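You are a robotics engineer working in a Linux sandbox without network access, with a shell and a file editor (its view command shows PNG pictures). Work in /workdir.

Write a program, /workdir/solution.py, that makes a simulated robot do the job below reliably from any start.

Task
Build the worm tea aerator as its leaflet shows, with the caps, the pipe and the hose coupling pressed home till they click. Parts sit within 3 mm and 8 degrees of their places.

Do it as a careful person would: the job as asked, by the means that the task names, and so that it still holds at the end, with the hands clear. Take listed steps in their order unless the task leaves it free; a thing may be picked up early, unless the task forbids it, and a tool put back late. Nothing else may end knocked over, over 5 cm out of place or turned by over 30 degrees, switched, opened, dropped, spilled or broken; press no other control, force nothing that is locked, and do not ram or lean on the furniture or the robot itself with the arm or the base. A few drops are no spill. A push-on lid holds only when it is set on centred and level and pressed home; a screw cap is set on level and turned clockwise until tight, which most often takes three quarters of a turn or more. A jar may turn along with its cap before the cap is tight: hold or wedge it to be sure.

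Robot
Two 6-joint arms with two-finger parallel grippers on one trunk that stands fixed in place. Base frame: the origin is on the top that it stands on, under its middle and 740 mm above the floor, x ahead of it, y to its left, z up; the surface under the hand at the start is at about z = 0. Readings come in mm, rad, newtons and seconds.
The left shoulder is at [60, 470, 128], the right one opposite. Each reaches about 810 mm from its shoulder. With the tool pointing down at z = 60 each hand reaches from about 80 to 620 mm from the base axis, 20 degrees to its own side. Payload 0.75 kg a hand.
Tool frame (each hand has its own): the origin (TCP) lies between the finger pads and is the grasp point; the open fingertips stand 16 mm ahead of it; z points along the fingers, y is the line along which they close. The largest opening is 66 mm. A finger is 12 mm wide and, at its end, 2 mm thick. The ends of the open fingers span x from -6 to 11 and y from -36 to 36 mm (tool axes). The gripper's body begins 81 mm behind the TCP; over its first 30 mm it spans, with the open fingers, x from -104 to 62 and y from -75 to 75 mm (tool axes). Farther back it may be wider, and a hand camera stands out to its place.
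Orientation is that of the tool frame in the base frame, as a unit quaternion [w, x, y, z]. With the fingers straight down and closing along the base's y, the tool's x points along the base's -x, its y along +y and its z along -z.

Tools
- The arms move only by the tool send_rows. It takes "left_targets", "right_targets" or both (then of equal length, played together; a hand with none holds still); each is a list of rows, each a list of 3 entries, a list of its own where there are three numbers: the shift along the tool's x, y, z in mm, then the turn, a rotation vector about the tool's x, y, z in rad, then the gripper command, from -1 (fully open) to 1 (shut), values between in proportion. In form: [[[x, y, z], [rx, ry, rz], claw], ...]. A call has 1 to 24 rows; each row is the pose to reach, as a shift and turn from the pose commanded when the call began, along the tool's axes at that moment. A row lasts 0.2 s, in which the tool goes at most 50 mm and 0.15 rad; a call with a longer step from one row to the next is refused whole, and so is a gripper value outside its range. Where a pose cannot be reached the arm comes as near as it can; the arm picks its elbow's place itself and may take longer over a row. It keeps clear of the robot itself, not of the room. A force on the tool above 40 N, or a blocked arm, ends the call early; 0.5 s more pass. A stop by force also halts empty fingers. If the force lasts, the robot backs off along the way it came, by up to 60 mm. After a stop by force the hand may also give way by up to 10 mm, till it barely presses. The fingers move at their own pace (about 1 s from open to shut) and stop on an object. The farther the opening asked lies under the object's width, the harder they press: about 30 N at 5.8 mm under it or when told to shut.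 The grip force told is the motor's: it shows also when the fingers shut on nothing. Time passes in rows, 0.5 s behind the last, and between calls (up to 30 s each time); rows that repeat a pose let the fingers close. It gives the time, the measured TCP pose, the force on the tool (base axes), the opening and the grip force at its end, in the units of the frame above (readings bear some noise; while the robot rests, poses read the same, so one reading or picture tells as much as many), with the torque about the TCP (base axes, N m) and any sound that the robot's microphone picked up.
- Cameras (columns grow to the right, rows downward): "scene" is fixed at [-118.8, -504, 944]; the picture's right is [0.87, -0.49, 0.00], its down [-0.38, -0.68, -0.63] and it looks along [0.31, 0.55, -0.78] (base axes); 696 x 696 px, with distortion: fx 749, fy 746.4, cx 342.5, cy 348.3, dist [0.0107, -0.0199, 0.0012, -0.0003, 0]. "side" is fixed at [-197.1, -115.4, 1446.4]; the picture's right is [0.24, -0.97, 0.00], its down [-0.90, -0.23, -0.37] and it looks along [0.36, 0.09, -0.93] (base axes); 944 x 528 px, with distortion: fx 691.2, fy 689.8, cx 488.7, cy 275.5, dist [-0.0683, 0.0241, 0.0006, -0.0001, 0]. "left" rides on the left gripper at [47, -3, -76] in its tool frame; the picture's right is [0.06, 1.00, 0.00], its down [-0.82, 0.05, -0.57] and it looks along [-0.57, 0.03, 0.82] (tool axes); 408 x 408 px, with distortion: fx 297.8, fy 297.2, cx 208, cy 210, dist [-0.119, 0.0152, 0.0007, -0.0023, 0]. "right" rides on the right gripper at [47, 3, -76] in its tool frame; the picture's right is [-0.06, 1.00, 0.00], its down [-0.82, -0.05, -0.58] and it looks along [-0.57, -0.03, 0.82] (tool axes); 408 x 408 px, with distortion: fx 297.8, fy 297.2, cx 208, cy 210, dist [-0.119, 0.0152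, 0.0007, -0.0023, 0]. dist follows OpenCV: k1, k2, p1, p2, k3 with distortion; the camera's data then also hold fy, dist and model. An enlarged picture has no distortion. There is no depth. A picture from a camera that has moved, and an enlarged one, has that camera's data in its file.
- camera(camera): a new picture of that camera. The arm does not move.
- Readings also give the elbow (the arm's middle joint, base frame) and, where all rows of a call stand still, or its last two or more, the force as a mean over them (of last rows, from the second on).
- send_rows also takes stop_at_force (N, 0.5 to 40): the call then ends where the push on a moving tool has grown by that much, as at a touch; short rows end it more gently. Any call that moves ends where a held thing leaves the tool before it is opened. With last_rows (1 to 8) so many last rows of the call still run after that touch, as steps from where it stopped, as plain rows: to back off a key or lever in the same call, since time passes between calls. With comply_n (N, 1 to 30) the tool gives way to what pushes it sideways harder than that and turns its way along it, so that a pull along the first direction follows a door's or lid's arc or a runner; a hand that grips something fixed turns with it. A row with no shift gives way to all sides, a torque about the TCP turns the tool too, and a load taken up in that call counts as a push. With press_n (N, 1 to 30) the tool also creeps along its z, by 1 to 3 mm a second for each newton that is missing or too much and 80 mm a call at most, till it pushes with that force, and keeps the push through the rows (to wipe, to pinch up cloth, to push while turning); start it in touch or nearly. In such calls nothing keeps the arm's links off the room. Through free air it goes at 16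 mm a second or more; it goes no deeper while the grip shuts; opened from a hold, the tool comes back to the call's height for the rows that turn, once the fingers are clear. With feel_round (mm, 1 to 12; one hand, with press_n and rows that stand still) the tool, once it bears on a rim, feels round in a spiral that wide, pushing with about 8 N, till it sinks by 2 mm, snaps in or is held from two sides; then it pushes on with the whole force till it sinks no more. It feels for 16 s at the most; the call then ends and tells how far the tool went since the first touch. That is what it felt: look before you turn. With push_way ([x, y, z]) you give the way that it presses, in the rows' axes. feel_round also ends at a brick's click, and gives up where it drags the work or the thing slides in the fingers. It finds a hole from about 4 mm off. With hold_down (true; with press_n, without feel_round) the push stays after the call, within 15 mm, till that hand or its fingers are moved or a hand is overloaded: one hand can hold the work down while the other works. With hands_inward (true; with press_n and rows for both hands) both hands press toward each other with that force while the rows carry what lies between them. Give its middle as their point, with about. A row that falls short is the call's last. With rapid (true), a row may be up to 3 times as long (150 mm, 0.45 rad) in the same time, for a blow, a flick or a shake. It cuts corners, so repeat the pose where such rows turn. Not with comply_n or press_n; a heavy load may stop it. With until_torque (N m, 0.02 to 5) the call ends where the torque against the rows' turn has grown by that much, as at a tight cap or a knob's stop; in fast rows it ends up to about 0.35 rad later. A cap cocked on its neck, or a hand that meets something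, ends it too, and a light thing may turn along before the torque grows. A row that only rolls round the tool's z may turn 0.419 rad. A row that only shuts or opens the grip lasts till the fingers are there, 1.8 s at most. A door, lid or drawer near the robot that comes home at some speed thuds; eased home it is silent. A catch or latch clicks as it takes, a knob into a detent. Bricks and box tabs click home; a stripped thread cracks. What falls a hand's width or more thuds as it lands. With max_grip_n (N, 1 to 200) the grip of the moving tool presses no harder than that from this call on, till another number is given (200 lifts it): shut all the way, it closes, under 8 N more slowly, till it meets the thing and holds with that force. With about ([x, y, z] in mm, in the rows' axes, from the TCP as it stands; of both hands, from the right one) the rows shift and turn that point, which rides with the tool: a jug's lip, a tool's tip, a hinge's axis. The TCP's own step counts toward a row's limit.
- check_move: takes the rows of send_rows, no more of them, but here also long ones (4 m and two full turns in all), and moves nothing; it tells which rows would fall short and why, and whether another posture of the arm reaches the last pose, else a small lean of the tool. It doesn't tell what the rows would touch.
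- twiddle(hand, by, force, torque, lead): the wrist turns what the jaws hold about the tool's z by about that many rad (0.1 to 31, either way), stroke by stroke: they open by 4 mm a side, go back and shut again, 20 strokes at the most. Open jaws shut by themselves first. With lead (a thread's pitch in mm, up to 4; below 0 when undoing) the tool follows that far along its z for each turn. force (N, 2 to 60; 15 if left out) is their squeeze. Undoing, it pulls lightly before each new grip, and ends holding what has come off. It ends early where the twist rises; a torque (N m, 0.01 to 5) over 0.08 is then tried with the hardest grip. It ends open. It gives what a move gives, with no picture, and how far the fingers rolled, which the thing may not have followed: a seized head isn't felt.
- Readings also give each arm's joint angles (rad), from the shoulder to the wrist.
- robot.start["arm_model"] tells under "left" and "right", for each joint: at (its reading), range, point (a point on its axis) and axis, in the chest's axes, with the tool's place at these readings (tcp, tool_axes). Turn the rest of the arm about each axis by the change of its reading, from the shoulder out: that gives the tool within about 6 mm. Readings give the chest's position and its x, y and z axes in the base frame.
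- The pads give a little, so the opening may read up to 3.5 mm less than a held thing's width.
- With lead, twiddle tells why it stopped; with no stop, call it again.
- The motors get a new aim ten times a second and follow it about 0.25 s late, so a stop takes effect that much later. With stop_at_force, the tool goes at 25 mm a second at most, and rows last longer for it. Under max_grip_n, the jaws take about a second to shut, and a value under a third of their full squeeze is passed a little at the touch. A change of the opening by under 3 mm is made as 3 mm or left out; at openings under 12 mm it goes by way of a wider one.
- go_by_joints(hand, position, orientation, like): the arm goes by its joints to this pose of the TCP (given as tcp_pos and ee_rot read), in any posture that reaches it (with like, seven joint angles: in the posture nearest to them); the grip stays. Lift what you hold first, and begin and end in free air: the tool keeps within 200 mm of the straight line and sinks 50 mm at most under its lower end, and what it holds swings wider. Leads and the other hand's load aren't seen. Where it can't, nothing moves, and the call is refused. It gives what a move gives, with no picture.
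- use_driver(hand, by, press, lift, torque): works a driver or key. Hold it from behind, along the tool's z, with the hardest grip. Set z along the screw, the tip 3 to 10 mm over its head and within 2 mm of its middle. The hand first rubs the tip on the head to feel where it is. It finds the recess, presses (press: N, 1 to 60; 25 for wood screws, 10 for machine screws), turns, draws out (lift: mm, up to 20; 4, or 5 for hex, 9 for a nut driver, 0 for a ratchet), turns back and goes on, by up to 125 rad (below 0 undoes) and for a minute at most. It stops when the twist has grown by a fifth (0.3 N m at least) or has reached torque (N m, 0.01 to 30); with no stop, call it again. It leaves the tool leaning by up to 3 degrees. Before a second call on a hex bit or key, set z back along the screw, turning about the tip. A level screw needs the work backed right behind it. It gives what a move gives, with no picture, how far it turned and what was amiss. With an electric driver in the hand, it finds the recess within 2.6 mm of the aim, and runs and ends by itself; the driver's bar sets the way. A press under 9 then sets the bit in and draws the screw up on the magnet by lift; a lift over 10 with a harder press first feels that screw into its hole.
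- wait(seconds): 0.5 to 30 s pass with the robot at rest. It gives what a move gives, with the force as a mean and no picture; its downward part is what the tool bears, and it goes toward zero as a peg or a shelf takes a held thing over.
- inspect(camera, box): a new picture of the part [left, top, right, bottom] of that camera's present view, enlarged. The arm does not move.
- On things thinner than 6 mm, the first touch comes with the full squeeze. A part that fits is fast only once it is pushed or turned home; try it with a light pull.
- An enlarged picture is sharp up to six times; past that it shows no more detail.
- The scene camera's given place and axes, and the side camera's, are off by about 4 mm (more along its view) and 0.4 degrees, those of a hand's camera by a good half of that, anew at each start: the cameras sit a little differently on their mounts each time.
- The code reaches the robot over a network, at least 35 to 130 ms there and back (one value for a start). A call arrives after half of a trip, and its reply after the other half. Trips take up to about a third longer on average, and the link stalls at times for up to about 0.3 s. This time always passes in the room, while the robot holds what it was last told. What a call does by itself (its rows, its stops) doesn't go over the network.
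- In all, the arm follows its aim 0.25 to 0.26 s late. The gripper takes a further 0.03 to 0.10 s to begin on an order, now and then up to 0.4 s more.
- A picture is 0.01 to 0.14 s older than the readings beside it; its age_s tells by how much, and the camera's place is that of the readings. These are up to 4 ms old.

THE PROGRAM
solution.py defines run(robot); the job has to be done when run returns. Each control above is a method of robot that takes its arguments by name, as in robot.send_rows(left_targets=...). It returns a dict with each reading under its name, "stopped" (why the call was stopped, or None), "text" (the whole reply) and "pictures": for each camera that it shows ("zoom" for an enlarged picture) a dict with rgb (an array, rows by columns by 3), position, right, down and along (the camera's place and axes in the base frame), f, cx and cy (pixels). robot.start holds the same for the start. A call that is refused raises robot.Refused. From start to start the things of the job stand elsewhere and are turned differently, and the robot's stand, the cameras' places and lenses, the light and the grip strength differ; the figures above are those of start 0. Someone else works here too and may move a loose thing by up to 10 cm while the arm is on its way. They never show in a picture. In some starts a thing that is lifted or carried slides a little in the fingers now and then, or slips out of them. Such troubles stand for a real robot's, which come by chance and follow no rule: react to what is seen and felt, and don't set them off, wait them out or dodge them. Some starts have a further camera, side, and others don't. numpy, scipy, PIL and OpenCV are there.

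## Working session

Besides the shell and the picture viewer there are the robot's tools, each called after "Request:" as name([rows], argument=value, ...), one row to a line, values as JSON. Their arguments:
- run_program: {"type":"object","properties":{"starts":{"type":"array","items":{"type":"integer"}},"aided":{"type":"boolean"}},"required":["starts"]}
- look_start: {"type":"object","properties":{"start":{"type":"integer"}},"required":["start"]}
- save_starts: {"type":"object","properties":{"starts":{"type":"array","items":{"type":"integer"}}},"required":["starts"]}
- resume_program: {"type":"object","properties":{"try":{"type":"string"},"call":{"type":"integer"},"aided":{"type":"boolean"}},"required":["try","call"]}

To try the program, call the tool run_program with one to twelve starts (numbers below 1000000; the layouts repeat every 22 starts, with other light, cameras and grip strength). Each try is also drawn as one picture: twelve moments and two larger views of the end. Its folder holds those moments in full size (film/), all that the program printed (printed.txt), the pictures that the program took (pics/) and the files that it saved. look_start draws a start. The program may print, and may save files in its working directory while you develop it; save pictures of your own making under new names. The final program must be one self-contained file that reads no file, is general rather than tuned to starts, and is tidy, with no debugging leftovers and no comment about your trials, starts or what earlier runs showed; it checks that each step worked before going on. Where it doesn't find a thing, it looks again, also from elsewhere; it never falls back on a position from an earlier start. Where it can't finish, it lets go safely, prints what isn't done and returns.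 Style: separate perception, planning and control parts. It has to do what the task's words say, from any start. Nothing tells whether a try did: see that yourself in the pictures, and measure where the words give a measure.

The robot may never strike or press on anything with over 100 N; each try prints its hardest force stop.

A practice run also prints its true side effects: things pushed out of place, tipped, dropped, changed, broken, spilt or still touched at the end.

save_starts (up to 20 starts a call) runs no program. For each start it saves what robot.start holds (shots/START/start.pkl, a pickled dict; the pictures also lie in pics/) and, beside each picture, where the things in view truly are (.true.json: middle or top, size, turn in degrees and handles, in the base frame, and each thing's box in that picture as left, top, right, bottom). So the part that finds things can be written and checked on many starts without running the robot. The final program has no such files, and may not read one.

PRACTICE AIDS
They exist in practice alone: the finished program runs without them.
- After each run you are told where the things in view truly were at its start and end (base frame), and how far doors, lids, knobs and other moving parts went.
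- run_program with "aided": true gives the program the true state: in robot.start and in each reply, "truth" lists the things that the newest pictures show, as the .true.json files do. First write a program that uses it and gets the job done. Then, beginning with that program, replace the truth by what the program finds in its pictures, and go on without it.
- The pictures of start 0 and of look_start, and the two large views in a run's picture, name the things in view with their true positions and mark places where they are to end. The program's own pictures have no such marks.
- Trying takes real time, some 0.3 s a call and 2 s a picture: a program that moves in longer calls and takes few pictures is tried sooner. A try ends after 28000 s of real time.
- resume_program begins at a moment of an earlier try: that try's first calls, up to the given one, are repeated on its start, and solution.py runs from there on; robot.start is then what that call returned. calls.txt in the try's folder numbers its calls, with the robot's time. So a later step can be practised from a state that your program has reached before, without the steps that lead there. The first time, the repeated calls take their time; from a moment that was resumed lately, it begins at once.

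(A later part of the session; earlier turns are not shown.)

```bash
cd /workdir; cat src/k_scene.py src/j_spot.py
```

```text
from j_spot import *  # DEV

# ======================================================================================
# Perception: all that is known of the bench
# ======================================================================================

SEARCH_ORDER = (BASKET, STONE, COUPLING, COLLAR, LID, CAP, GASKET)      # tall parts hide low ones
LEAST_MERIT = {BASKET: 0.85, COUPLING: 0.85}
POT = Shape((0, 0, 'orange', [(0, 0), (28, 0), (38, 60), (0, 60)]))
ARM_FOOT = ((0, 106, 55), (0.9, 109, 45), (-0.9, 109, 45), (math.pi / 2, 100, 40))      # an octagon, as four boxes
ROBOT_BODY = [column(0, 0, 55, 700, margin=6)] + [column(60, y, 78, 150, margin=6) for y in (-470, 470)] + [
    Block(pose(turn_z(heading), (60, y, 42)), (length, width, 43), margin=4)
    for y in (-470, 470) for heading, length, width in ARM_FOOT]


def footprint(view, shape, frame):
    return cv2.dilate(silhouette(view, shape, frame), np.ones((5, 5), np.uint8)) > 0


def resized(mask, view):
    return cv2.resize(mask.astype(np.uint8), (view.width, view.height), interpolation=cv2.INTER_NEAREST) > 0


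class Part:
    def __init__(self, kind, frame, sharpness=0.0):
        self.kind, self.sharpness = kind, sharpness
        self.frame = self.last_seen = frame
        self.sightings, self.merit, self.failures, self.tried_grasps = [], 0.0, 0, []

    @property
    def frame(self):
        return self._frame

    @frame.setter
    def frame(self, frame):
        axis = frame[:3, 2]
        self._frame = axis_pose(frame[:3, 3], -axis if self.kind.either_way and axis[2] < 0 else axis)

    @property
    def middle(self):
        return self.frame[:3, 3]

    @property
    def axis(self):
        return self.frame[:3, 2]

    def blocks(self):
        if self.kind is LID:
            return [Block(self.frame @ pose(None, -7.5 * UP), (LID.radius, 2.5)), Block(self.frame, (LID.width / 2, LID.half))]
        return [Block(self.frame, (self.kind.radius, self.kind.half))]


class Scene:
    def __init__(self):
        self.base = None
        self.boards, self.leaflets, self.pots = [], [], []
        self.loose = []
        self.built, self.base_shape = [], base_shape([])

    def set_built(self, seat, filled=True):
        self.built = [other for other in self.built if other is not seat] + [seat] * filled
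        self.base_shape = base_shape(self.built)

    def parts(self, kind):
        return [part for part in self.loose if part.kind is kind]

    def forget(self, part):
        self.loose = [other for other in self.loose if other is not part]

    def furnish(self, views):
        self.boards, self.leaflets, self.pots = find_boards(views), find_leaflets(views), find_pots(views)

    def floors(self):
        """What parts can rest on, as obstacles."""
        return ([Block(pose(None, -100 * UP), (2000, 2000, 100)), column(*self.base[:2, 3], DECK_RADIUS, DECK)]
                + [board.slab() for board in self.boards])

    def things(self, without=None):
        """All other obstacles, but for a part or a filled seat."""
        found = ROBOT_BODY + [leaflet_block(leaflet) for leaflet in self.leaflets] + [column(*pot[:2], 44, 70) for pot in self.pots]
        for shape, frame in [self.assembly(without)] + [(board.pegs, board.frame) for board in self.boards]:
            found += columns(shape, frame)
        for part in self.loose:
            if part is not without:
                found += part.blocks()
        return found

    def resting(self, part):
        """The part's pose put right by what it must rest on: level if nearly so, and touching table, board or deck."""
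        axis = part.axis
        if abs(axis[2]) > math.cos(6 * DEG):
            axis = UP * np.sign(axis[2])
        elif abs(axis[2]) < math.sin(4 * DEG):
            axis = unit(axis * [1, 1, 0])
        lowest = part.middle[2] - part.kind.depth(axis)
        floors = [DECK] if self.ground(part.middle) == DECK else (
            [BOARD_TOP] * any(board.covers(part.middle, 4) for board in self.boards)
            + [0.0] * (not any(board.covers(part.middle, -part.kind.size) for board in self.boards)))
        rise = min((floor - lowest for floor in floors), key=abs)
        return axis_pose(part.middle + UP * np.clip(rise, -4, 3 if part.kind is PIPE else 12), axis)

    def ground(self, point, border=0.0):
        """Height of what lies under a point, halfway on a board's edge; the deck counts as wider by `border`."""
        if norm((point - self.base[:3, 3])[:2]) < DECK_RADIUS + border:
            return DECK
        return sum(BOARD_TOP / 2 * board.covers(point, edge) for board in self.boards for edge in (-12, 12))

    def on_bench(self, points):
        """Could a loose part lie at these points?"""
        x, y = points[..., 0], points[..., 1]
        free = (x > -60) & (x < 640) & (np.abs(y) < 640) & (np.hypot(x, y) > 62) & (np.hypot(x - 60, np.abs(y) - 470) > 100)
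        for leaflet in self.leaflets:
            local = carry(inverse(leaflet), points)
            free &= (local[..., 0] < 12) | (np.abs(local[..., 1]) > 245)
        for pot in self.pots:
            free &= np.hypot(x - pot[0], y - pot[1]) > 42
        return free

    def assembly(self, without=None):
        """Shape and pose of the base with what is built on it."""
        shape = base_shape([seat for seat in self.built if seat is not without]) if without in self.built else self.base_shape
        return shape, self.base

    def neighbours(self, point, without=None):
        """Shapes and poses that may hide a part at the point."""
        shapes = [(part.kind.shape, part.frame) for part in self.loose
                  if part is not without and norm((part.middle - point)[:2]) < 3 * part.kind.size + 30]
        shapes += [(board.pegs, board.frame) for board in self.boards if board.covers(point, 30)]
        return shapes + [self.assembly()] * int(norm((self.base[:3, 3] - point)[:2]) < 150)

    def outlook(self, view):
        """Of a picture: the pixels that show the bench nearby, those that are hidden, and the spot in its middle."""
        grid = np.stack(np.meshgrid(np.arange(4, view.width, 8), np.arange(4, view.height, 8)), -1)
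        spots = view.at_height(grid, 12.0).reshape(*grid.shape[:2], 3)
        near = self.on_bench(spots) & (norm(spots - view.eye, axis=-1) < 1.35 * view.eye[2] + 40)
        hidden = view.covered > 0.5
        for shape, frame in ([self.assembly()] + [(POT, pose(None, pot)) for pot in self.pots]
                             + [(PIPE_HOLDER, board.frame) for board in self.boards if board.pegs is LARGE_PEGS]):
            hidden |= footprint(view, shape, frame)
        return resized(near, view), hidden, spots[len(spots) // 2, spots.shape[1] // 2]

    def observe(self, view, kinds=SEARCH_ORDER, thorough=False):
        """Bring the loose parts of these kinds up to date with a picture; returns those that it shows."""
        near, hidden, middle = self.outlook(view)
        seen = []
        for kind in SEARCH_ORDER:
            small = coarse(view, kind, view.scale(middle))
            if kind in kinds:
                for pixel in seeds(small, kind, resized(near, small) & ~resized(hidden, small), small.scale(middle)):
                    part = self.spot(view, small, kind, pixel, resized(hidden, small), seen, thorough)
                    if part:
                        seen.append(part)
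                        hidden |= footprint(view, kind.shape, part.last_seen)
            for part in [part for part in self.parts(kind) if part not in seen]:
                if self.is_gone(small, part, resized(hidden, small)):
                    self.forget(part)
                else:
                    hidden |= footprint(view, kind.shape, part.frame)
        return seen

    def spot(self, view, small, kind, pixel, hidden, seen, thorough):
        """The part, known or new, at a pixel of the coarse view; or None."""
        if hidden[pixel[1], pixel[0]]:
            return None
        point = small.at_height(pixel, 5 + kind.half)[0]

        def apart(part):
            return norm(part.middle - small.at_height(pixel, part.middle[2])[0])
        known = min((part for part in self.parts(kind) if part not in seen and apart(part) < kind.size + 6), key=apart, default=None)
        patch = Patch(small, kind, pixel, (2 if kind is COUPLING else 1.6) * kind.size * small.scale(point), hidden)
        low, high = self.ground(point, -10), self.ground(small.at_height(pixel, DECK + kind.half)[0], 3)
        grounds = [low] * int(low < DECK) + [high] * int(high == DECK)
        fits = [identify(view, patch, ground, self.neighbours(point, known), known and known.frame, thorough) for ground in grounds]
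        fits = [fit for fit, ground in zip(fits, grounds) if fit and (self.ground(fit.frame[:3, 3]) == DECK) == (ground == DECK)]
        fit = max(fits, key=lambda fit: fit.merit, default=None)
        if not fit:
            return None
        whole = silhouette(small, kind.shape, fit.frame)
        shown = (whole & ~hidden).sum() / max(whole.sum(), 1) * view.shows(kind.corners(fit.frame)).mean()
        mark(view, kind.name, fit.frame, fit.score, fit.overlap, fit.merit, shown)  # DEV
        if fit.merit < LEAST_MERIT.get(kind, 0.9) or shown < 0.6 or not self.on_bench(fit.frame[:3, 3]):
            return None
        sharpness = view.scale(point) ** 0.5 * shown ** 2 * fit.merit ** 2
        part = known or Part(kind, fit.frame)
        if sharpness > 0.8 * part.sharpness or norm(part.middle - fit.frame[:3, 3]) > 12:
            part.frame, part.sharpness = fit.frame, sharpness
        part.last_seen, part.merit = fit.frame, fit.merit
        part.sightings.append(Sighting(view, fit))
        if not known:
            self.loose.append(part)
        return part

    def is_gone(self, view, part, hidden):
        """Does the picture show the part's place bare?"""
        whole = silhouette(view, part.kind.shape, part.frame) > 0
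        shown = whole & ~hidden
        if not view.shows(part.middle, 12) or shown.sum() <= 0.6 * whole.sum():
            return False
        return colour_layer(view, part.kind)[shown].mean() < 0.15

    def follow(self, view, part):
        """Is the part still where it was, to a few millimetres? Its pose is then taken from this picture."""
        kind, others = part.kind, self.neighbours(part.middle, part)
        if kind is PIPE:
            fit = fit_pipe(view, part.frame, others)
        else:
            fit = refine(view, kind, part.frame, others, 1.5 if kind is BASKET else 4.0, tilt=0.08)
            fit = polish(view, kind, fit, others, 4.0, loyalty=0.015)
        mark(view, part.kind.name, fit.frame, fit.score, fit.count)  # DEV
        note('   follow', fit.score, fit.outline_score, fit.even_score, fit.count, fit.frame[:3, 3] - part.middle)  # DEV
        if max(fit.score, fit.outline_score - 0.05) < (0.6 if kind is PIPE else 0.45) or fit.count < 25:
            return False
        part.frame, part.sharpness = fit.frame, view.scale(part.middle) ** 0.5 * 1.5
        return True

    def refit_base(self, view, without=None, doubt=6.0):
        """The base's pose as this picture has it; it is expected within about `doubt` mm of where it was."""
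        shape = self.assembly(without)[0]
        first = float(np.clip(5 * view.scale(self.base[:3, 3] + UP * 70), 5, 20))
        belief = (self.base, firmness([doubt, doubt, 1.5], [0.006, 0.006, 0.008]))
        fit = Fit([view], shape, self.base, (first, first, 0.7 * first, 0.45 * first, 3, 2, 2), belief)
        mark(view, 'base', fit.frame, fit.score, fit.count, shape)  # DEV
        note('   base', fit.score, fit.count, difference(fit.frame, self.base) * [1, 1, 1, 57, 57, 57])  # DEV
        if fit.score < 0.45 or fit.count < 20:
            raise Lost('the base is not where it was')
        self.base = levelled(fit.frame)
        return fit.frame

    def height_over(self, view, seat):
        """How far a part stands above its seat in this picture, or None if it does not show on its post or socket."""
        base = self.refit_base(view, without=seat)
        home, others = base @ seat.frame, [(self.assembly(seat)[0], base)]
        heights = np.arange(0, seat.travel + 3, 6)
        for some, tilt, least in ((heights[:3], 0.03, 0.55), (heights, 0.06, 0.45)):
            guesses = [shifted(home, UP * height) for height in some]
            fits = [Fit([view], seat.kind.shape, guess, (8, 6, 4, 2.5, 2), (guess, firmness([0.7, 0.7, 4], tilt)), others)
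                    for guess in guesses]
            fit = max(fits, key=lambda fit: fit.score * (fit.count > 20) - 0.004 * min(abs(fit.frame[2, 3] - home[2, 3]), 25))
            note('   check', fit.score, fit.outline_score, fit.count, difference(fit.frame, home) * [1, 1, 1, 57, 57, 57])  # DEV
            if fit.score > least and fit.count > 20:
                mark(view, seat.kind.name, fit.frame, fit.score, fit.count)  # DEV
                return fit.frame[2, 3] - home[2, 3]
        return None

    def find_base(self, view):
        """Search a wide picture for the base, which may have been moved. Returns whether it shows."""
        fits = [fit_base(view, self.base_shape, self.base), search_base(view, self.base_shape)]
        fit = max(filter(None, fits), key=lambda fit: fit.score, default=None)
        if fit:
            options = [fit.frame @ pose(turn_z(k * math.pi / 2)) for k in range(4)]
            scores = [Fit([view], self.base_shape, frame, (2,)).score - 0.03 * norm(difference(frame, self.base)[3:])
                      for frame in options]
            self.base = levelled(options[int(np.argmax(scores))])
        return fit is not None

    def holders(self):
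        """Poses of the pipe as it stands in a board's holder."""
        return [pose(None, carry(board.frame, HOLDER + UP * (BOARD_TOP + PIPE.half)))
                for board in self.boards if board.pegs is LARGE_PEGS]

    def find_pipe(self, view):
        """Look for the pipe in its holder, standing elsewhere or lying."""
        near, hidden, middle = self.outlook(view)
        places = Grid(2.0, middle[0] + np.array([-150, 150]), middle[1] + np.array([-150, 150])).points(0).reshape(-1, 3)
        places = places[self.on_bench(places) & (norm((places - self.base[:3, 3])[:, :2], axis=1) > DECK_RADIUS)]
        if not len(places) or not (near & ~hidden).any():
            return
        places[:, 2] = BOARD_TOP * sum(board.covers(places) for board in self.boards)
        fits = [fit_pipe(view, frame, self.neighbours(frame[:3, 3])) for frame in self.holders() if view.shows(frame[:3, 3])]
        fits += [refine(view, PIPE, guess, self.neighbours(guess[:3, 3]), 4.0, tilt=0.05) for guess in standing_pipes(view, places)]
        fits += [refine(view, PIPE, guess, self.neighbours(guess[:3, 3]), 7.0, tilt=0.12)
                 for guess in fallen_pipes(view, near & ~hidden, view.scale(middle), self.ground)]
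        fits = [fit for fit in fits if fit.count > 45 * view.scale(fit.frame[:3, 3]) and 2 < fit.frame[2, 3] < 115
                and self.on_bench(fit.frame[:3, 3])]
        fit = max(fits, key=lambda fit: fit.even_score, default=None)
        if fit: mark(view, 'pipe', fit.frame, fit.even_score, fit.score, fit.count); note('   pipe', fit.even_score, fit.score, fit.count, fit.frame[:3, 3], fit.frame[:3, 2])  # DEV
        if fit and fit.even_score > 0.66:
            self.loose.append(Part(PIPE, fit.frame))

    def calibrate(self, arms, base_sightings):
        """Correct the arms' readings by the base and by the parts, which stand on known heights."""
        parts = [part for part in self.loose if part.sightings]
        marks = [(self.base, [30, 30, 0.1, 0.001, 0.001, 0.3], base_sightings)]
        for part in parts:
            ground = self.ground(part.middle)
            if abs(part.axis[2]) > math.cos(8 * DEG) and ground in (0, BOARD_TOP):
                marks.append((pose(None, [*part.middle[:2], ground + part.kind.half]), [30, 30, 0.3, 0, 0, 0], part.sightings))
            else:
                marks.append((pose(None, part.middle), [30, 30, 8, 0, 0, 0], part.sightings))
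        base, *frames = calibrate(arms, marks)
        self.base = levelled(base)
        for part, frame in zip(parts, frames):
            part.frame = axis_pose(frame[:3, 3], part.axis)
from i_furniture import *  # DEV

# ======================================================================================
# Perception: finding a part in a picture
# ======================================================================================


def resting_axes(kind):
    """Ways in which a part may have come to rest: upright, propped up, lying and upside down."""
    propped = [unit(UP + 0.4 * level(k * math.pi / 3)) for k in range(6)]
    lying = [level(k * math.pi / 8) for k in range(8)]
    axes = [UP] + propped + lying
    return axes if kind.either_way else axes + [-axis for axis in axes]


def colour_layer(view, kind):
    if kind is COUPLING:
        return cv2.morphologyEx(view.paint('brass'), cv2.MORPH_CLOSE, np.ones((9, 9), np.uint8))
    if kind is GASKET:
        return view.paint('rubber')
    return view.paint('mesh' if kind is BASKET else kind.paint)


def coarse(view, kind, scale):
    """The view at a size that suits the search for this kind."""
    return view.reduced((1.1 if kind is BASKET else 2.2) / scale)


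def filled(mask):
    contours = cv2.findContours(mask.astype(np.uint8), cv2.RETR_EXTERNAL, cv2.CHAIN_APPROX_SIMPLE)[0]
    return cv2.drawContours(np.zeros(mask.shape, np.uint8), contours, -1, 1, -1)


class Patch:
    """The pixels of a kind's colour around one place, holes filled, and those that nothing hides."""

    def __init__(self, view, kind, pixel, radius, hidden):
        self.view, self.kind = view, kind
        near = cv2.circle(np.zeros(hidden.shape, np.uint8), (int(pixel[0]), int(pixel[1])), int(radius), 1, -1)
        self.open = near & ~hidden
        self.mask = filled(self.open & (colour_layer(view, kind) > 0.45)) & self.open
        count, labels, stats, middles = cv2.connectedComponentsWithStats(self.mask)
        self.middle = np.array(pixel, float)
        if count > 1:
            best = 1 + np.argmax(stats[1:, 4] / (1 + (norm(middles[1:] - pixel, axis=1) / radius * 3) ** 2))
            self.mask, self.middle = (labels == best).astype(np.uint8), middles[best]

    def outline(self, frame):
        return silhouette(self.view, self.kind.shape, frame) & self.open

    def overlap(self, frame):
        outline = self.outline(frame)
        return cv2.countNonZero(outline & self.mask) / max(cv2.countNonZero(outline | self.mask), 1)

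    def guess(self, axis, ground):
        """The part with this axis, resting at the given height, laid over the patch."""
        z, pixel = ground + self.kind.depth(axis), self.middle
        for _ in range(2):
            frame = axis_pose(self.view.at_height(pixel, z)[0], axis)
            moments = cv2.moments(self.outline(frame), True)
            if moments['m00']:
                pixel = pixel + self.middle - np.array([moments['m10'], moments['m01']]) / moments['m00']
        return axis_pose(self.view.at_height(pixel, z)[0], axis)


def refine(view, kind, frame, others, slack=4.0, tilt=0.3):
    """Fit a part from a guess that may be `slack` mm off."""
    first = float(np.clip(slack * view.scale(frame[:3, 3]), 4, 24))
    spans = [span for span in (first, 0.7 * first, 0.45 * first, 0.25 * first) if span > 3.2] + [3, 2]
    belief = (frame, firmness([2 * slack, 2 * slack, slack], tilt))
    return Fit([view], kind.shape, frame, spans, belief, others)


def polish(view, kind, fit, others, reach=6.0, loyalty=0.0):
    """The basket's rings lie so close that a fit may rest on the wrong ones: try shifted fits, at `loyalty` a mm."""
    start = fit.frame
    for _ in range(2 if kind is BASKET else 0):
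        fits = [refine(view, kind, frame, others, 1.5, 0.1) for frame in alignments(view, kind.shape, fit.frame, reach, others)]
        fit = max([fit] + fits, key=lambda fit: fit.score - loyalty * norm(fit.frame[:3, 3] - start[:3, 3]))
    return fit


def identify(view, patch, ground, others, known=None, thorough=False):
    """The pose that best explains a patch of the (coarse) view: its fit, with `overlap` and `merit` added."""
    kind = patch.kind

    def judged(guess, likely):
        fit = refine(patch.view, kind, guess, others)
        if view is not patch.view:
            fit = refine(view, kind, fit.frame, others, slack=1.2, tilt=0.1)
        if kind is BASKET and likely:
            fits = [polish(view, kind, start, others) for start in (fit, refine(view, kind, guess, others, 1.5, 0.03))]
            fit = max(fits, key=lambda fit: fit.score)
        fit.overlap = patch.overlap(fit.frame)
        afloat = max(abs(fit.frame[2, 3] - kind.depth(fit.frame[:3, 2]) - ground) - 9, 0)
        fit.merit = fit.score + 0.5 * fit.overlap - 0.02 * afloat
        return fit

    fits = [] if known is None else [judged(known, True)]
    if fits and fits[0].score > 0.75 and fits[0].overlap > 0.8 and not thorough:
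        return fits[0]
    guesses = [patch.guess(axis, ground) for axis in resting_axes(kind)]
    usual = [abs(guess[2, 2]) < 0.01 if kind is COUPLING else abs(guess[2, 2]) > 0.99 for guess in guesses]
    overlaps = np.array([patch.overlap(guess) for guess in guesses]) + 0.1 * np.array(usual)
    if overlaps.max() < 0.5 and not fits:
        return None
    tried = []
    for index in np.argsort(-overlaps):
        if len(tried) < (10 if thorough else 6) and all(guesses[index][:3, 2] @ axis < 0.97 for axis in tried):
            fits.append(judged(guesses[index], index == 0))
            tried.append(guesses[index][:3, 2])
    most = max(fit.count for fit in fits) + 1
    best = max(fits, key=lambda fit: fit.merit - fit.score + (fit.support - 0.35 * fit.count) / most)
    return max(best, judged(best.frame, True), key=lambda fit: fit.merit) if kind in (BASKET, COUPLING) else best


def seeds(view, kind, free, scale):
    """Pixels amid patches of the kind's colour that are about as large as the part, the best first."""
    size = kind.radius * scale
    mask = filled(free & (colour_layer(view, kind) > 0.45))
    width = cv2.distanceTransform(cv2.copyMakeBorder(mask, 1, 1, 1, 1, cv2.BORDER_CONSTANT), cv2.DIST_L2, 3)[1:-1, 1:-1]
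    least = 0.5 * min(kind.radius, kind.half + 4) * scale
    wide = cv2.dilate((width > 1.9 * size).astype(np.uint8), np.ones((int(5 * size) | 1,) * 2, np.uint8))
    width, found = cv2.GaussianBlur(width * (1 - wide), (0, 0), 1.5), []
    while width.max() > least and len(found) < 8:
        row, column = np.unravel_index(np.argmax(width), width.shape)
        found.append(np.array([column, row]))
        cv2.circle(width, (int(column), int(row)), int(1.3 * size), 0, -1)
    return found


def fallen_pipes(view, free, scale, ground):
    """Guesses at a lying pipe, one from each end of each long, pale bar among the free pixels."""
    light = view.tone.min(2)
    around = cv2.morphologyEx(light, cv2.MORPH_OPEN, cv2.getStructuringElement(cv2.MORPH_ELLIPSE, (int(26 * scale) | 1,) * 2))
    pale = (free & (light > 1.12 * around) & (light > 0.9 * np.median(light[free])) & (view.paint('grey') > 0.3)).astype(np.uint8)
    pale = cv2.morphologyEx(pale, cv2.MORPH_OPEN, np.ones((max(int(4 * scale), 2),) * 2, np.uint8))
    for contour in cv2.findContours(pale, cv2.RETR_EXTERNAL, cv2.CHAIN_APPROX_NONE)[0]:
        corners = cv2.boxPoints(cv2.minAreaRect(contour))
        corners = np.roll(corners, int(norm(corners[0] - corners[1]) > norm(corners[1] - corners[2])), 0)
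        ends = view.at_height([corners[:2].mean(0), corners[2:].mean(0)], 20.0)
        ends = [view.at_height(view.pixels(end), ground(end) + PIPE.radius)[0] for end in ends]
        if 70 < norm(ends[0] - ends[1]) < 200 and norm(corners[0] - corners[1]) < 28 * scale:
            for end, other in (ends, ends[::-1]):
                yield axis_pose(end + unit(other - end) * PIPE.half, other - end)


def standing_pipes(view, places):
    """Guesses at an upright pipe: the places on the ground above which both its sides and its top show best."""
    away = unit((places - view.eye) * [1, 1, 0])
    side = np.cross(UP, away)

    def edge(out, z):
        px = [view.pixels(places + UP * z + out * (PIPE.radius + step))[None] for step in (-1.5, 1.5)]
        inner, outer = (sample(view.tone, pixels)[0] for pixels in px)
        contrast = norm(inner - outer, axis=-1) / (inner.mean(-1) + 40)
        shown = view.shows(places + UP * z) * (sample(view.covered, px[0])[0] < 0.5)
        return shown * contrast / (contrast + 0.08) * sample(view.paint('white'), px[0])[0]
    top = 2 * PIPE.half - 2
    total = sum(np.sqrt(edge(side, z) * edge(-side, z)) for z in np.arange(10, top, 15)) + 2 * edge(away, top) + edge(-away, top)
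    for _ in range(6):
        place = places[np.argmax(total)]
        total[norm(places - place, axis=1) < 12] = 0
        yield pose(None, place + UP * PIPE.half)


def fit_pipe(view, frame, others):
    """The pipe's best fit near a pose, from which it may have been shifted a little or tipped about its foot."""
    fit = refine(view, PIPE, frame, others, 4.0, tilt=0.08)
    if fit.even_score > 0.75:
        return fit
    foot = carry(frame, PIPE.mouth)
    axes = [unit(frame[:3, 2] + 0.06 * frame[:3, :3] @ level(k * math.pi / 3)) for k in range(6)]
    guesses = [axis_pose(foot + axis * PIPE.half, axis) for axis in axes] + alignments(view, PIPE.shape, frame, 12, others)
    return max([fit] + [refine(view, PIPE, guess, others, 4.0, tilt=0.08) for guess in guesses], key=lambda fit: fit.even_score)
```

```bash
cd /workdir; cat src/m_hand.py src/n_job.py
```

```text
from l_grasp import *  # DEV

# ======================================================================================
# Control: taking parts and putting them on, guided by the hand's camera
# ======================================================================================

CLICK = 'snap'
MOST_PUSH = 33.0
PROBES = (0, 0, 1.5, -1.5, 3, -3)         # mm along the line of sight, where the camera judges least well


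class Held:
    """A part in the fingers; `frame` is its pose in the tool frame."""

    def __init__(self, kind, frame):
        self.kind, self.troubles = kind, 0
        self.place(frame)

    def place(self, frame):
        axis = unit(frame[:3, 2])
        self.frame = framed(frame[:3, 3], axis, np.cross(EY, axis))

    @property
    def mouth(self):
        return carry(self.frame, self.kind.mouth)

    def refit(self, view):
        """Measure how the part sits in the fingers, and hide it in the picture. Returns whether it shows."""
        axes, expected = view.tool[:3, :3], view.tool @ self.frame

        def tried(guess, slack):
            belief = (guess, firmness([slack, 0.5, slack], [0.02, 0.04 * slack, 0.02], axes))
            return Fit([view], self.kind.held_shape, guess, (5 * slack, 3.5 * slack, 6, 4, 2.5, 2), belief)
        fit = tried(expected, 2.0)
        if self.kind is BASKET:
            nearer = unit(np.cross(axes[:, 1], expected[:3, 2]))
            nearer *= np.sign(nearer @ (view.eye - expected[:3, 3]))
            fits = [tried(shifted(expected, nearer * a + expected[:3, 2] * b), 1.4) for a in (-3, 0, 3) for b in (-4, 0, 4)]
            fit = max(fits, key=lambda fit: fit.score + 0.01 * nearer @ fit.frame[:3, 3])
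        if fit.even_score < (0.45 if self.kind is BASKET else 0.58):
            for pitch, shift in itertools.product((-0.5, -0.25, -0.1, 0, 0.1, 0.25, 0.5), (0, -6)):
                other = tried(nudged(expected, np.r_[UP * shift, axes[:, 1] * pitch]), 4.0)
                fit = other if other.even_score > fit.even_score + 0.08 else fit
        mark(view, 'held ' + self.kind.name, fit.frame, fit.score, fit.count)  # DEV
        note('   held', fit.score, fit.count, difference(inverse(view.tool) @ fit.frame, self.frame) * [1, 1, 1, 57, 57, 57])  # DEV
        if fit.score > 0.3:
            self.place(inverse(view.tool) @ fit.frame)
        view.covered = np.maximum(view.covered, footprint(view, self.kind.shape, view.tool @ self.frame))
        return fit.score > 0.3


class Hands:
    """The skills of both arms; one works at a time."""

    def __init__(self, arms, scene, planner):
        self.arms, self.scene, self.planner = arms, scene, planner
        self.arm, self.held = arms[0], None
        self.threaded = None            # the seat whose post or socket the held part is on

    def use(self, arm):
        """Let this arm work, with the other one out of its way."""
        if arm is not self.arm:
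            self.park()
            self.arm = arm

    def park(self):
        if norm(self.arm.tool[:3, 3] - parked(self.arm)[:3, 3]) > 30:
            self.travel(parked(self.arm))

    def travel(self, tool):
        way = self.planner.way(self.arm, tool, self.held)
        self.arm.lag_trim *= 0.5
        self.arm.follow(way, pause=1)

    def look_at(self, point, distance=185.0, spare=25.0, avoid=()):
        self.travel(self.planner.viewpoint(self.arm, point, distance, spare, self.held, avoid))
        view = self.arm.look()
        if self.held:
            self.held.refit(view)
        return view

    def examine(self, part):
        """A close look at a part and what is around it, from a second side if the first leaves doubt."""
        scene, sides = self.scene, []
        for _ in range(2):
            view = self.look_at(part.middle, 150 + 1.5 * part.kind.size, part.kind.size, sides)
            sides.append(view.tool)
            for board in scene.boards:
                if board.covers(part.middle, 40):
                    board.refit(view)
            seen = scene.observe(view)
            if part in scene.loose and part.kind not in (PIPE, BASKET) and (part not in seen or part.merit < 1.05):
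                seen += scene.observe(self.arm.look(part.kind.corners(part.frame, 18)), [part.kind], thorough=True)
                note('   enlarged', part.merit, part.middle, part.axis)  # DEV
            if part in seen or part in scene.loose and scene.follow(view, part):
                return
            if part not in scene.loose:
                break
        scene.forget(part)
        raise Missing(part.kind, part.middle)

    def approach(self, planning):
        """Bring the open fingers before a part, `planning` the grasp anew while it is seen to lie otherwise.

        Returns the plan, or None if there is none, and how far the part lies from where the plan has it."""
        arm = self.arm
        for tries_left in (2, 1, 0):
            plan = planning()
            if not plan:
                return None, None
            part = plan.part
            part.tried_grasps.append(plan.tool)
            arm.claw = claw_for(plan.opening)
            self.travel(shifted(plan.tool, plan.back * STAND_OFF))
            if not self.scene.follow(arm.look(), part):
                raise Trouble(f'the {part.kind.name} has moved')
            shift = part.middle - plan.rest[:3, 3]
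            tilt = angle_between(self.scene.resting(part)[:3, 2], plan.rest[:3, 2])
            note('   near look', shift, tilt / DEG, 'lean', plan.lean / DEG)  # DEV
            if norm(shift) < 4 and tilt < 7 * DEG or not tries_left:
                return plan, shift
            part.tried_grasps.pop()

    def take(self, planning):
        """Grasp a part and lift it. Returns whether a grasp could be planned."""
        plan, shift = self.approach(planning)
        if not plan:
            return False
        arm, part = self.arm, plan.part
        tool, pad = shifted(plan.tool, shift), np.array([PAD_MIDDLE, 0, 9.0])
        arm.settle(shifted(tool, plan.back * 14), pad, 1.5)
        arm.line(tool, pace=5.0, free=False)
        for _ in range(2):
            miss = carry(arm.tool, pad) - carry(tool, pad)
            note('   grasp miss', miss)  # DEV
            if norm(miss) > 1.5:
                arm.line(shifted(tool, -np.clip(miss, -1.5, 1.5) * 0.4), pace=5.0, free=False)
        in_hand = inverse(arm.tool) @ tool @ inverse(plan.grip)
        arm.set_gap(part.kind.width - part.kind.squeeze)
        note('   gap', arm.gap, 'squeeze', arm.squeeze)  # DEV
        if not arm.holds(part.kind.width):
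            arm.set_gap(plan.opening)
            arm.line(shifted(tool, plan.back * STAND_OFF), free=False)
            raise Trouble(f'the fingers did not close on the {part.kind.name}')
        in_hand[1, 3] = 0.0
        self.held = Held(part.kind, in_hand)
        self.scene.forget(part)
        arm.line(shifted(tool, lift_of(part.kind, plan.rest)), pace=9.0, free=False)
        return True

    def sight_held(self):
        """A picture in which the held part is measured."""
        view = self.arm.look()
        if not self.arm.holds(self.held.kind.width):
            raise Slip(f'the {self.held.kind.name} has left the fingers')
        if not self.held.refit(view):
            raise Trouble(f'the {self.held.kind.name} does not show clearly in the fingers')
        return view

    def let_go(self):
        if self.threaded:
            self.scene.set_built(self.threaded)
        width, self.held, self.threaded = self.held.kind.width, None, None
        self.arm.set_gap(width + RELEASE)

    def set_down(self):
        """Put the held part on a bare place of the bench; returns it."""
        arm, held, kind = self.arm, self.held, self.held.kind
        shelving, plan = self.planner.shelving(arm, kind, arm.tool[:3, 3]), None
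        for _ in range(2):
            plan = shelving(inverse(held.frame), arm.q if plan else None) or plan
            if not plan:
                raise Trouble(f'no place to set the {kind.name} down')
            self.travel(shifted(plan.tool, UP * plan.above))
            frame = plan.tool @ held.frame
            held.refit(arm.look())
            if angle_between((plan.tool @ held.frame)[:3, 2], frame[:3, 2]) < 4 * DEG:
                break
        frame = plan.tool @ held.frame
        tool = shifted(plan.tool, UP * (kind.depth(frame[:3, 2]) - frame[2, 3]))
        arm.settle(shifted(tool, UP * 9), held.frame[:3, 3], 1.5)
        arm.line(shifted(tool, -UP * 0.7), pace=3.5, free=False)
        part = Part(kind, arm.tool @ held.frame, sharpness=2.0)
        note('   set down', part.middle, part.axis, 'force', arm.force)  # DEV
        self.scene.loose.append(part)
        self.let_go()
        arm.line(shifted(tool, UP * plan.above), free=False)
        return part

    def lower_and_let_go(self):
        """Put the held part on whatever lies under it."""
        self.arm.feel_down()
        self.let_go()
        self.arm.rise(LIFT)

    def tool_for(self, frame):
        """The tool pose, nearest to the present one, that has the held part at this pose."""
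        axes = self.arm.tool[:3, :3]
        axes = swing(axes @ self.held.frame[:3, 2], frame[:3, 2]) @ axes
        return pose(axes, frame[:3, 3] - axes @ self.held.frame[:3, 3])

    def thread(self, seat):
        """Bring the held part over its seat and start it on; returns the tool pose for home and the plan."""
        arm, held = self.arm, self.held
        plan = self.planner.seating(arm, seat, inverse(held.frame))
        if not plan:
            raise Trouble(f'no way to put the {seat.kind.name} on')
        note('   seating lean', lean_of(inverse(held.frame)) / DEG, 'drop', plan.drop, 'q', arm.kinematics.posture(plan.tool), 'cost', plan.cost)  # DEV
        self.travel(shifted(plan.tool, UP * (seat.travel + HOVER)))

        def offset():
            """Of the part's mouth from where it first meets its post or socket."""
            return carry(arm.tool, held.mouth) - carry(entry, seat.kind.mouth)
        for attempt, probe in enumerate(PROBES):
            for look in range(4):
                base = self.scene.refit_base(self.sight_held(), doubt=2.0 if look or attempt else 6.0)
                entry = shifted(base @ seat.frame, UP * seat.travel)
                note('   over seat', offset())  # DEV
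                if norm(offset()[:2]) < 2.5 + abs(probe) and offset()[2] < 15:
                    break
                arm.settle(shifted(self.tool_for(entry), UP * 8), held.mouth, 1.5, pace=7.0)
            aim = shifted(self.tool_for(entry), probe * unit((entry[:3, 3] - arm.lens().eye) * [1, 1, 0]))
            arm.settle(shifted(aim, UP * 3), held.mouth, 0.75, pace=4.0)
            note('   settled', offset())  # DEV
            arm.line(shifted(aim, -UP * 8), pace=3.0, free=False)
            note('   sunk', offset(), 'force', arm.force, 'sight', unit(carry(arm.tool, held.mouth) - arm.lens().eye))  # DEV
            if seat.clicks and -4.5 < offset()[2] < -1.5:
                arm.push(arm.straight(shifted(aim, -UP * 7))[-1], held.mouth, [-UP * force for force in (4, 8, 11, 11)])
                note('   pushed', offset(), 'force', arm.force)  # DEV
            elif offset()[2] < -4.5 and not seat.clicks:
                self.sight_held()
                note('   seen', offset())  # DEV
            if offset()[2] < -4.5:
                self.threaded = seat
                return self.tool_for(shifted(entry, offset() * [0.5, 0.5, 0] - UP * seat.travel)), plan
            arm.line(shifted(aim, UP * 12), pace=6.0, free=False)
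        raise Trouble(f'the {seat.kind.name} does not go on')

    def press(self, tool, point):
        """Push down on a point of the tool with a growing force until there is a click. Returns whether there was."""
        arm = self.arm
        q = arm.kinematics.posture(tool, margin=0.0, spare=0.5, bent=0.05)
        last = 0
        for most in (8, 14, 20, 25, 30, 34, 38, 42):
            if CLICK in arm.heard or norm(arm.force) > MOST_PUSH:
                break
            arm.push(q, point, [-UP * force for force in np.linspace(last, most, 4)[1:]])
            note('   press', most, carry(arm.tool, point) - carry(tool, point), difference(arm.tool, tool)[3:] / DEG, 'force', arm.force)  # DEV
            last = most
        arm.push(q, point, [-UP * force for force in np.linspace(last, 0, 4)])
        return CLICK in arm.heard

    def slide_home(self, seat, home, plan):
        """Slide or press the threaded part onto its seat, let go and draw back. One that has stayed on top is kept."""
        arm, held = self.arm, self.held
        goal = carry(home, held.mouth)
        if seat.clicks:
            arm.line(home, pace=3.5, free=False)
            if not self.press(home, held.mouth):
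                self.sight_held()
                note('   no click', carry(arm.tool, held.mouth) - goal)  # DEV
                if carry(arm.tool, held.mouth)[2] - goal[2] > seat.travel - 3:
                    self.threaded = None
                    arm.line(shifted(home, UP * plan.above), free=False)
                    raise Trouble(f'the {seat.kind.name} has not gone on')
        else:
            arm.line(shifted(home, UP * (plan.drop + 8)), pace=10.0, free=False)
            arm.line(shifted(home, UP * (plan.drop + 0.7)), pace=4.0, free=False)
        note('   down', plan.drop, carry(arm.tool, held.mouth) - goal, 'force', arm.force)  # DEV
        self.let_go()
        arm.line(shifted(home, UP * plan.above), free=False)

    def press_from_above(self, seat, height):
        """Bring a part that stands `height` above its seat down with the fingertips."""
        plan = self.planner.thumbing(seat, height, self.arm)
        if not plan:
            raise Trouble(f'no way to press on the {seat.kind.name}')
        note('   thumbing', plan.arm.side, 'lean', math.acos(-plan.tool[2, 2]) / DEG, 'depth', plan.depth, 'cost', plan.cost)  # DEV
        self.use(plan.arm)
        arm, axes, over = self.arm, plan.tool[:3, :3], seat.top - seat.pressed_at[2]
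        arm.set_gap(max(seat.gap, 20))
        self.travel(shifted(plan.tool, UP * (HOVER + over)))
        base = self.scene.refit_base(arm.look(), without=seat)
        tool = pose(axes, carry(base, seat.pressed_at + UP * height) - axes @ plan.tip)
        arm.set_gap(seat.gap)
        arm.settle(shifted(tool, UP * (5 + over)), plan.tip, 0.9, pace=6.0)
        arm.line(shifted(tool, -UP * plan.depth), pace=3.0, free=False)
        note('   thumb', carry(arm.tool, plan.tip) - carry(tool, plan.tip), 'force', arm.force)  # DEV
        if seat.clicks:
            self.press(tool, plan.tip)
        arm.line(shifted(tool, UP * (HOVER + over)), free=False)
        arm.set_gap(max(seat.gap, 40))

    def height_over(self, seat):
        """Look at a seat, from up to three sides: how far its part stands above it, or None if it is not on."""
        scene, sides = self.scene, []
        for raised in (10, 10 + seat.travel / 2, 10 + seat.travel / 2):
            middle = carry(scene.base, seat.frame[:3, 3]) + UP * raised
            view = self.look_at(middle, 185 + raised + seat.kind.half, 25 + raised + seat.kind.half, sides)
            sides.append(view.tool)
            height = scene.height_over(view, seat)
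            if height is not None:
                return height
        return None
from m_hand import *  # DEV

# ======================================================================================
# The job
# ======================================================================================

BASE_LOOKOUTS = ((430, -60), (400, -78), (470, -45), (320, -62))                               # reach, degrees outward
SURVEY = ((450, -70), (450, -45), (330, -72), (330, -35), (330, 0), (170, -65), (170, 0))
BASE_VIEWS = ((300, 0, 0, 0.2), (270, 0.7, 5, 0.15), (270, -0.7, 5, 0.15), (230, 0, 25, 0.15), (240, 0, -5, 0.1),
              (330, 0, 20, 0.15))                                                   # distance, swerve, lean, off axis
SEARCH_SPOTS = [np.array([x, y, 10.0]) for x in (110, 270, 420) for y in (-520, -350, -175, 0, 175, 350, 520)]
PATIENCE = 20                   # troubles at one seat; a vain search of the whole bench counts as seven
MISHAPS = (Trouble, ArithmeticError, LookupError, ValueError, cv2.error)       # a picture may also defy the reckoning


class Survey:
    """The first look at the bench from high above, which also calibrates the arms."""

    def __init__(self, arms, scene):
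        self.arms, self.scene = arms, scene

    @staticmethod
    def glide(arm, tool):
        """Go to a pose above everything. Returns whether it is in reach."""
        q = arm.kinematics.posture(tool)
        if q is not None:
            arm.follow([q], pace=45, free=False)
        return q is not None

    @staticmethod
    def look(arm):
        view = arm.look()
        if arm.mount_score < 0.88:
            measure_mount(arm, view)
        return view

    def lookout(self, arm):
        """A picture that shows the base, and the base's fit in it."""
        for reach, degrees in BASE_LOOKOUTS:
            if self.glide(arm, polar(arm, reach, degrees, 265, -5)):
                view = self.look(arm)
                fit = search_base(view, self.scene.base_shape)
                if fit:
                    return view, fit
        raise Trouble('the base is not in sight')

    def sight_base(self, arm):
        """Find the base and look at it from several sides. Returns the sightings and the first picture."""
        scene, (first, fit) = self.scene, self.lookout(arm)
        middle = fit.frame[:3, 3] + UP * 50
        corners = carry(fit.frame, [1.2 * post + UP * z for post in POSTS for z in (20, POST_TOP)])
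        if scene.base is None:
            scene.base = levelled(fit.frame)
        guess = min((fit.frame @ pose(turn_z(k * math.pi / 2)) for k in range(4)),
                    key=lambda frame: norm(difference(frame, scene.base)[3:]))
        sightings = [Sighting(first, fit_base(first, scene.base_shape, guess, reach=3) or fit, whole=True)]
        for distance, swerve, lean, off_axis in BASE_VIEWS:
            tool = viewing_pose(arm, middle, distance, bearing(arm, middle) + swerve, lean * DEG, off_axis)
            lowest = 230 if abs(tool[1, 3] - middle[1]) > 170 else 190
            if self.glide(arm, shifted(tool, UP * max(lowest - tool[2, 3], 0))):
                view = arm.look(corners)
                found = fit_base(view, scene.base_shape, guess, reach=60)
                if found:
                    sightings.append(Sighting(view, found, whole=True))
        self.glide(arm, polar(arm, *BASE_LOOKOUTS[0], 265, -5))
        return sightings, first

    def run(self):
        scene, sightings, views = self.scene, [], []
        scene.base, scene.loose = None, []
        for arm in self.arms:
            arm.pin()
            if arm.tool[2, 3] < 270:
                arm.follow([arm.kinematics.raised(arm.q, 280 - arm.tool[2, 3])], pace=45, free=False)
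        for arm in self.arms:
            self.glide(arm, parked(arm))
        for arm in self.arms:
            found, first = self.sight_base(arm)
            sightings += found
            views.append(first)
            for reach, degrees in SURVEY:
                if self.glide(arm, polar(arm, reach, degrees, 260, -15 if reach < 400 else -8)):
                    views.append(self.look(arm))
            self.glide(arm, parked(arm))
        scene.calibrate(self.arms, sightings)
        misses = [norm(sighting.frame()[:3, 3] - scene.base[:3, 3]) for sighting in sightings]
        note('misses', np.sort(misses))  # DEV
        if sum(miss < 5 for miss in misses) < max(len(misses) - 2, 7):
            raise Trouble('the views of the base do not agree')
        scene.furnish([view.arm.place_view(view) for view in views])
        for kinds in (SEARCH_ORDER[:1], SEARCH_ORDER[1:]):
            for view in views:
                scene.observe(view, kinds)
        scene.calibrate(self.arms, sightings)
        scene.furnish([view.arm.place_view(view) for view in views])
        scene.loose += [Part(PIPE, frame) for frame in scene.holders()]
        note('survey', ' '.join('%s(%d,%d,%d;%d;%.1f)' % (p.kind.name, *p.middle.round(), round(angle_between(p.axis, UP) / DEG), p.sharpness) for p in scene.loose))  # DEV


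class Job:
    """Fills the seats one by one, and copes with what goes wrong."""

    def __init__(self, robot):
        self.arms = [Arm(robot, side) for side in ('left', 'right')]
        self.scene = Scene()
        self.planner = Planner(self.scene, self.arms)
        self.hands = Hands(self.arms, self.scene, self.planner)
        self.search_poses = []
        self.to_do = [seat for seats in STEPS for seat in seats]

    # ---- looking for things

    def scan(self, point):
        """A wide look at a place, from another side than before; None where there is no way to one."""
        hands = self.hands
        if not hands.held and abs(point[1]) > 90:
            hands.use(self.arms[int(point[1] < 0)])
        if not hands.held:
            hands.arm.claw = claw_for(WIDE_OPEN)
        earlier = [tool for place, tool in self.search_poses if norm(place - point) < 60][-3:]
        try:
            view = hands.look_at(point, 300.0, 60.0, earlier)
        except NoWay:
            return None
        self.search_poses.append((point, view.tool))
        return view

    def search(self, kind, near, looks=None):
        """Look around a place, then over the whole bench, until a part of this kind shows up."""
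        known = self.scene.parts(kind)
        spots = [near * [1, 1, 0] + UP * 10] * 2 + sorted(SEARCH_SPOTS, key=lambda spot: norm(spot - near))
        for view in filter(None, map(self.scan, spots[:looks])):
            self.scene.observe(view)
            if kind is PIPE and not self.scene.parts(PIPE):
                self.scene.find_pipe(view)
            note('   searched', [tuple(p.middle.round().astype(int).tolist()) for p in self.scene.parts(kind)])  # DEV
            if any(part not in known for part in self.scene.parts(kind)):
                return

    def search_base(self):
        shifts = np.array([(0, 0, 60), (0, 0, 60), (0, 80, 60), (0, -80, 60), (-80, 0, 60), (80, 0, 60)])
        for view in filter(None, map(self.scan, self.scene.base[:3, 3] + shifts)):
            if self.scene.find_base(view):
                return

    def candidates(self, kind):
        """As many parts of a kind as are still needed, those seen most clearly; they are searched for if none is left."""
        scene = self.scene
        if all(part.failures >= 5 for part in scene.parts(kind)):
            for part in scene.parts(kind):
                scene.forget(part)
            self.search(kind, scene.base[:3, 3])
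        parts = sorted((part for part in scene.parts(kind) if part.failures < 5), key=lambda part: -part.sharpness)
        if not parts:
            raise Unseen(f'no {kind.name} is to be seen')
        return parts[:sum(seat.kind is kind for seat in self.to_do)]

    # ---- building

    def fetch(self, seat):
        """Take a part for the seat. One that lies badly, or one that is in its way, is first set down elsewhere."""
        planner, hands = self.planner, self.hands
        for _ in range(6):
            parts = self.candidates(seat.kind)
            neighbours = [other for other in self.scene.loose if other.kind not in (seat.kind, PIPE) and other.failures < 3
                          and any(norm(other.middle - part.middle) < 60 + other.kind.size for part in parts)]
            direct = planner.direct(parts, seat)
            first = direct or planner.staging(parts) or planner.staging(neighbours)
            part = first.part if first else min(parts, key=lambda part: part.failures)
            part.failures += 1
            note('take', part.kind.name, part.middle, part.axis, *([first.arm.side, 'lean', first.lean / DEG, 'cost', first.cost] if first else ['NO PLAN']), '' if direct else 'staging')  # DEV
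            hands.use(first.arm if first else self.arms[int(part.middle[1] < 0)])
            hands.examine(part)
            if part in parts and hands.take(lambda: planner.direct([part], seat, hands.arm)):
                return
            if first and not direct and hands.take(lambda: planner.staging([part], hands.arm)):
                hands.set_down().failures = part.failures
        raise Trouble(f'no {seat.kind.name} can be taken')

    def get_clear(self, trouble):
        """After a trouble, free the hand from what it may touch. Returns the kind and place of a part that it has lost."""
        hands, arm = self.hands, self.hands.arm
        held, seat = hands.held, hands.threaded
        place = held and carry(arm.tool, held.frame[:3, 3])
        lost = held and (isinstance(trouble, Slip) or not arm.holds(held.kind.width))
        if lost or seat:
            hands.let_go()
        if lost or seat or isinstance(trouble, Bump):
            arm.rise(seat.travel + HOVER if seat else LIFT)
        return (held.kind, place) if lost and not seat else None

    def recover(self, trouble, seat):
        """Get the hand clear after a trouble, and look at what may have changed."""
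        lost, held = self.get_clear(trouble), self.hands.held
        if isinstance(trouble, (Lost, Bump)):
            self.search_base()
        if lost and lost[0] is seat.kind and norm((lost[1] - carry(self.scene.base, seat.frame[:3, 3]))[:2]) < 15:
            self.scene.set_built(seat)                  # it may have fallen into place
        elif lost:
            self.search(*lost, looks=5)
        elif isinstance(trouble, Missing):
            self.search(trouble.kind, trouble.place, looks=3)
        elif held and not isinstance(trouble, Lost):
            held.troubles += 1
            if held.troubles >= (4 if held.kind is PIPE else 2):
                self.hands.set_down()

    def fill(self, seat):
        """Fill a seat, trying again after troubles. Returns whether its part is home."""
        scene, hands = self.scene, self.hands
        trouble, presses, patience = None, 0, PATIENCE
        for arm in self.arms:
            arm.heard = ''
        while patience > 0:
            try:
                if trouble:
                    last, trouble = trouble, None
                    self.recover(last, seat)
                if hands.held and hands.held.kind is not seat.kind:
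                    hands.set_down()
                if seat not in scene.built:
                    if not hands.held:
                        self.fetch(seat)
                    hands.slide_home(seat, *hands.thread(seat))
                height = hands.height_over(seat)
                clicked = any(CLICK in arm.heard for arm in self.arms)
                note('done', seat.kind.name, clicked, height)  # DEV
                if height is None and not (clicked and seat.clicks):
                    scene.set_built(seat, False)
                    raise Missing(seat.kind, carry(scene.base, seat.frame[:3, 3]))
                home = clicked if seat.clicks else height < 3
                if home or presses == 4:
                    return home
                hands.press_from_above(seat, height)
                presses += 1
            except MISHAPS as caught:
                note_trouble(caught)  # DEV
                trouble = caught
                patience -= 7 if isinstance(trouble, Unseen) else 1
        raise trouble

    def build(self):
        """Survey the bench, then fill the seats in the leaflet's order, as long as each part at least goes on."""
        for tries_left in (2, 1, 0):
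            try:
                Survey(self.arms, self.scene).run()
                break
            except MISHAPS as trouble:
                note_trouble(trouble)  # DEV
                self.scene.base = None
                if not tries_left:
                    raise
        shoulder = self.arms[0].kinematics.shoulder
        for seats in STEPS:
            if STEPS.index(seats) not in MINE.get('steps', range(8)): continue  # DEV
            for seat in sorted(seats, key=lambda seat: -norm(carry(self.scene.base, seat.frame[:3, 3]) - shoulder)):
                if len(self.scene.built) < MINE.get('built', 0): self.scene.set_built(seat)  # DEV
                if self.fill(seat):
                    self.to_do.remove(seat)

    def withdraw(self, trouble):
        """Put down what the hand still holds, and take it away from the work."""
        hands = self.hands
        for tries_left in (3, 2, 1, 0) if self.scene.base is not None else ():
            try:
                if trouble:
                    self.get_clear(trouble)
                if hands.held and tries_left:
                    hands.set_down()
                elif hands.held:
                    hands.lower_and_let_go()
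                return hands.park()
            except MISHAPS as caught:
                note_trouble(caught)  # DEV
                trouble = caught


def run(robot):
    dev_prepare(robot)  # DEV
    job, trouble = Job(robot), None
    dev_start(job)  # DEV
    try:
        job.build()
    except MISHAPS as caught:
        trouble = caught
        print(f'Stopped: {trouble}.')
    except Exception:  # DEV
        dev_end(job); raise  # DEV
    job.withdraw(trouble)
    left = ', '.join(seat.kind.name for seat in job.to_do)
    print(f'Not in place or not clicked home: {left}.' if left else 'The aerator is built.')
    dev_end(job)  # DEV
```

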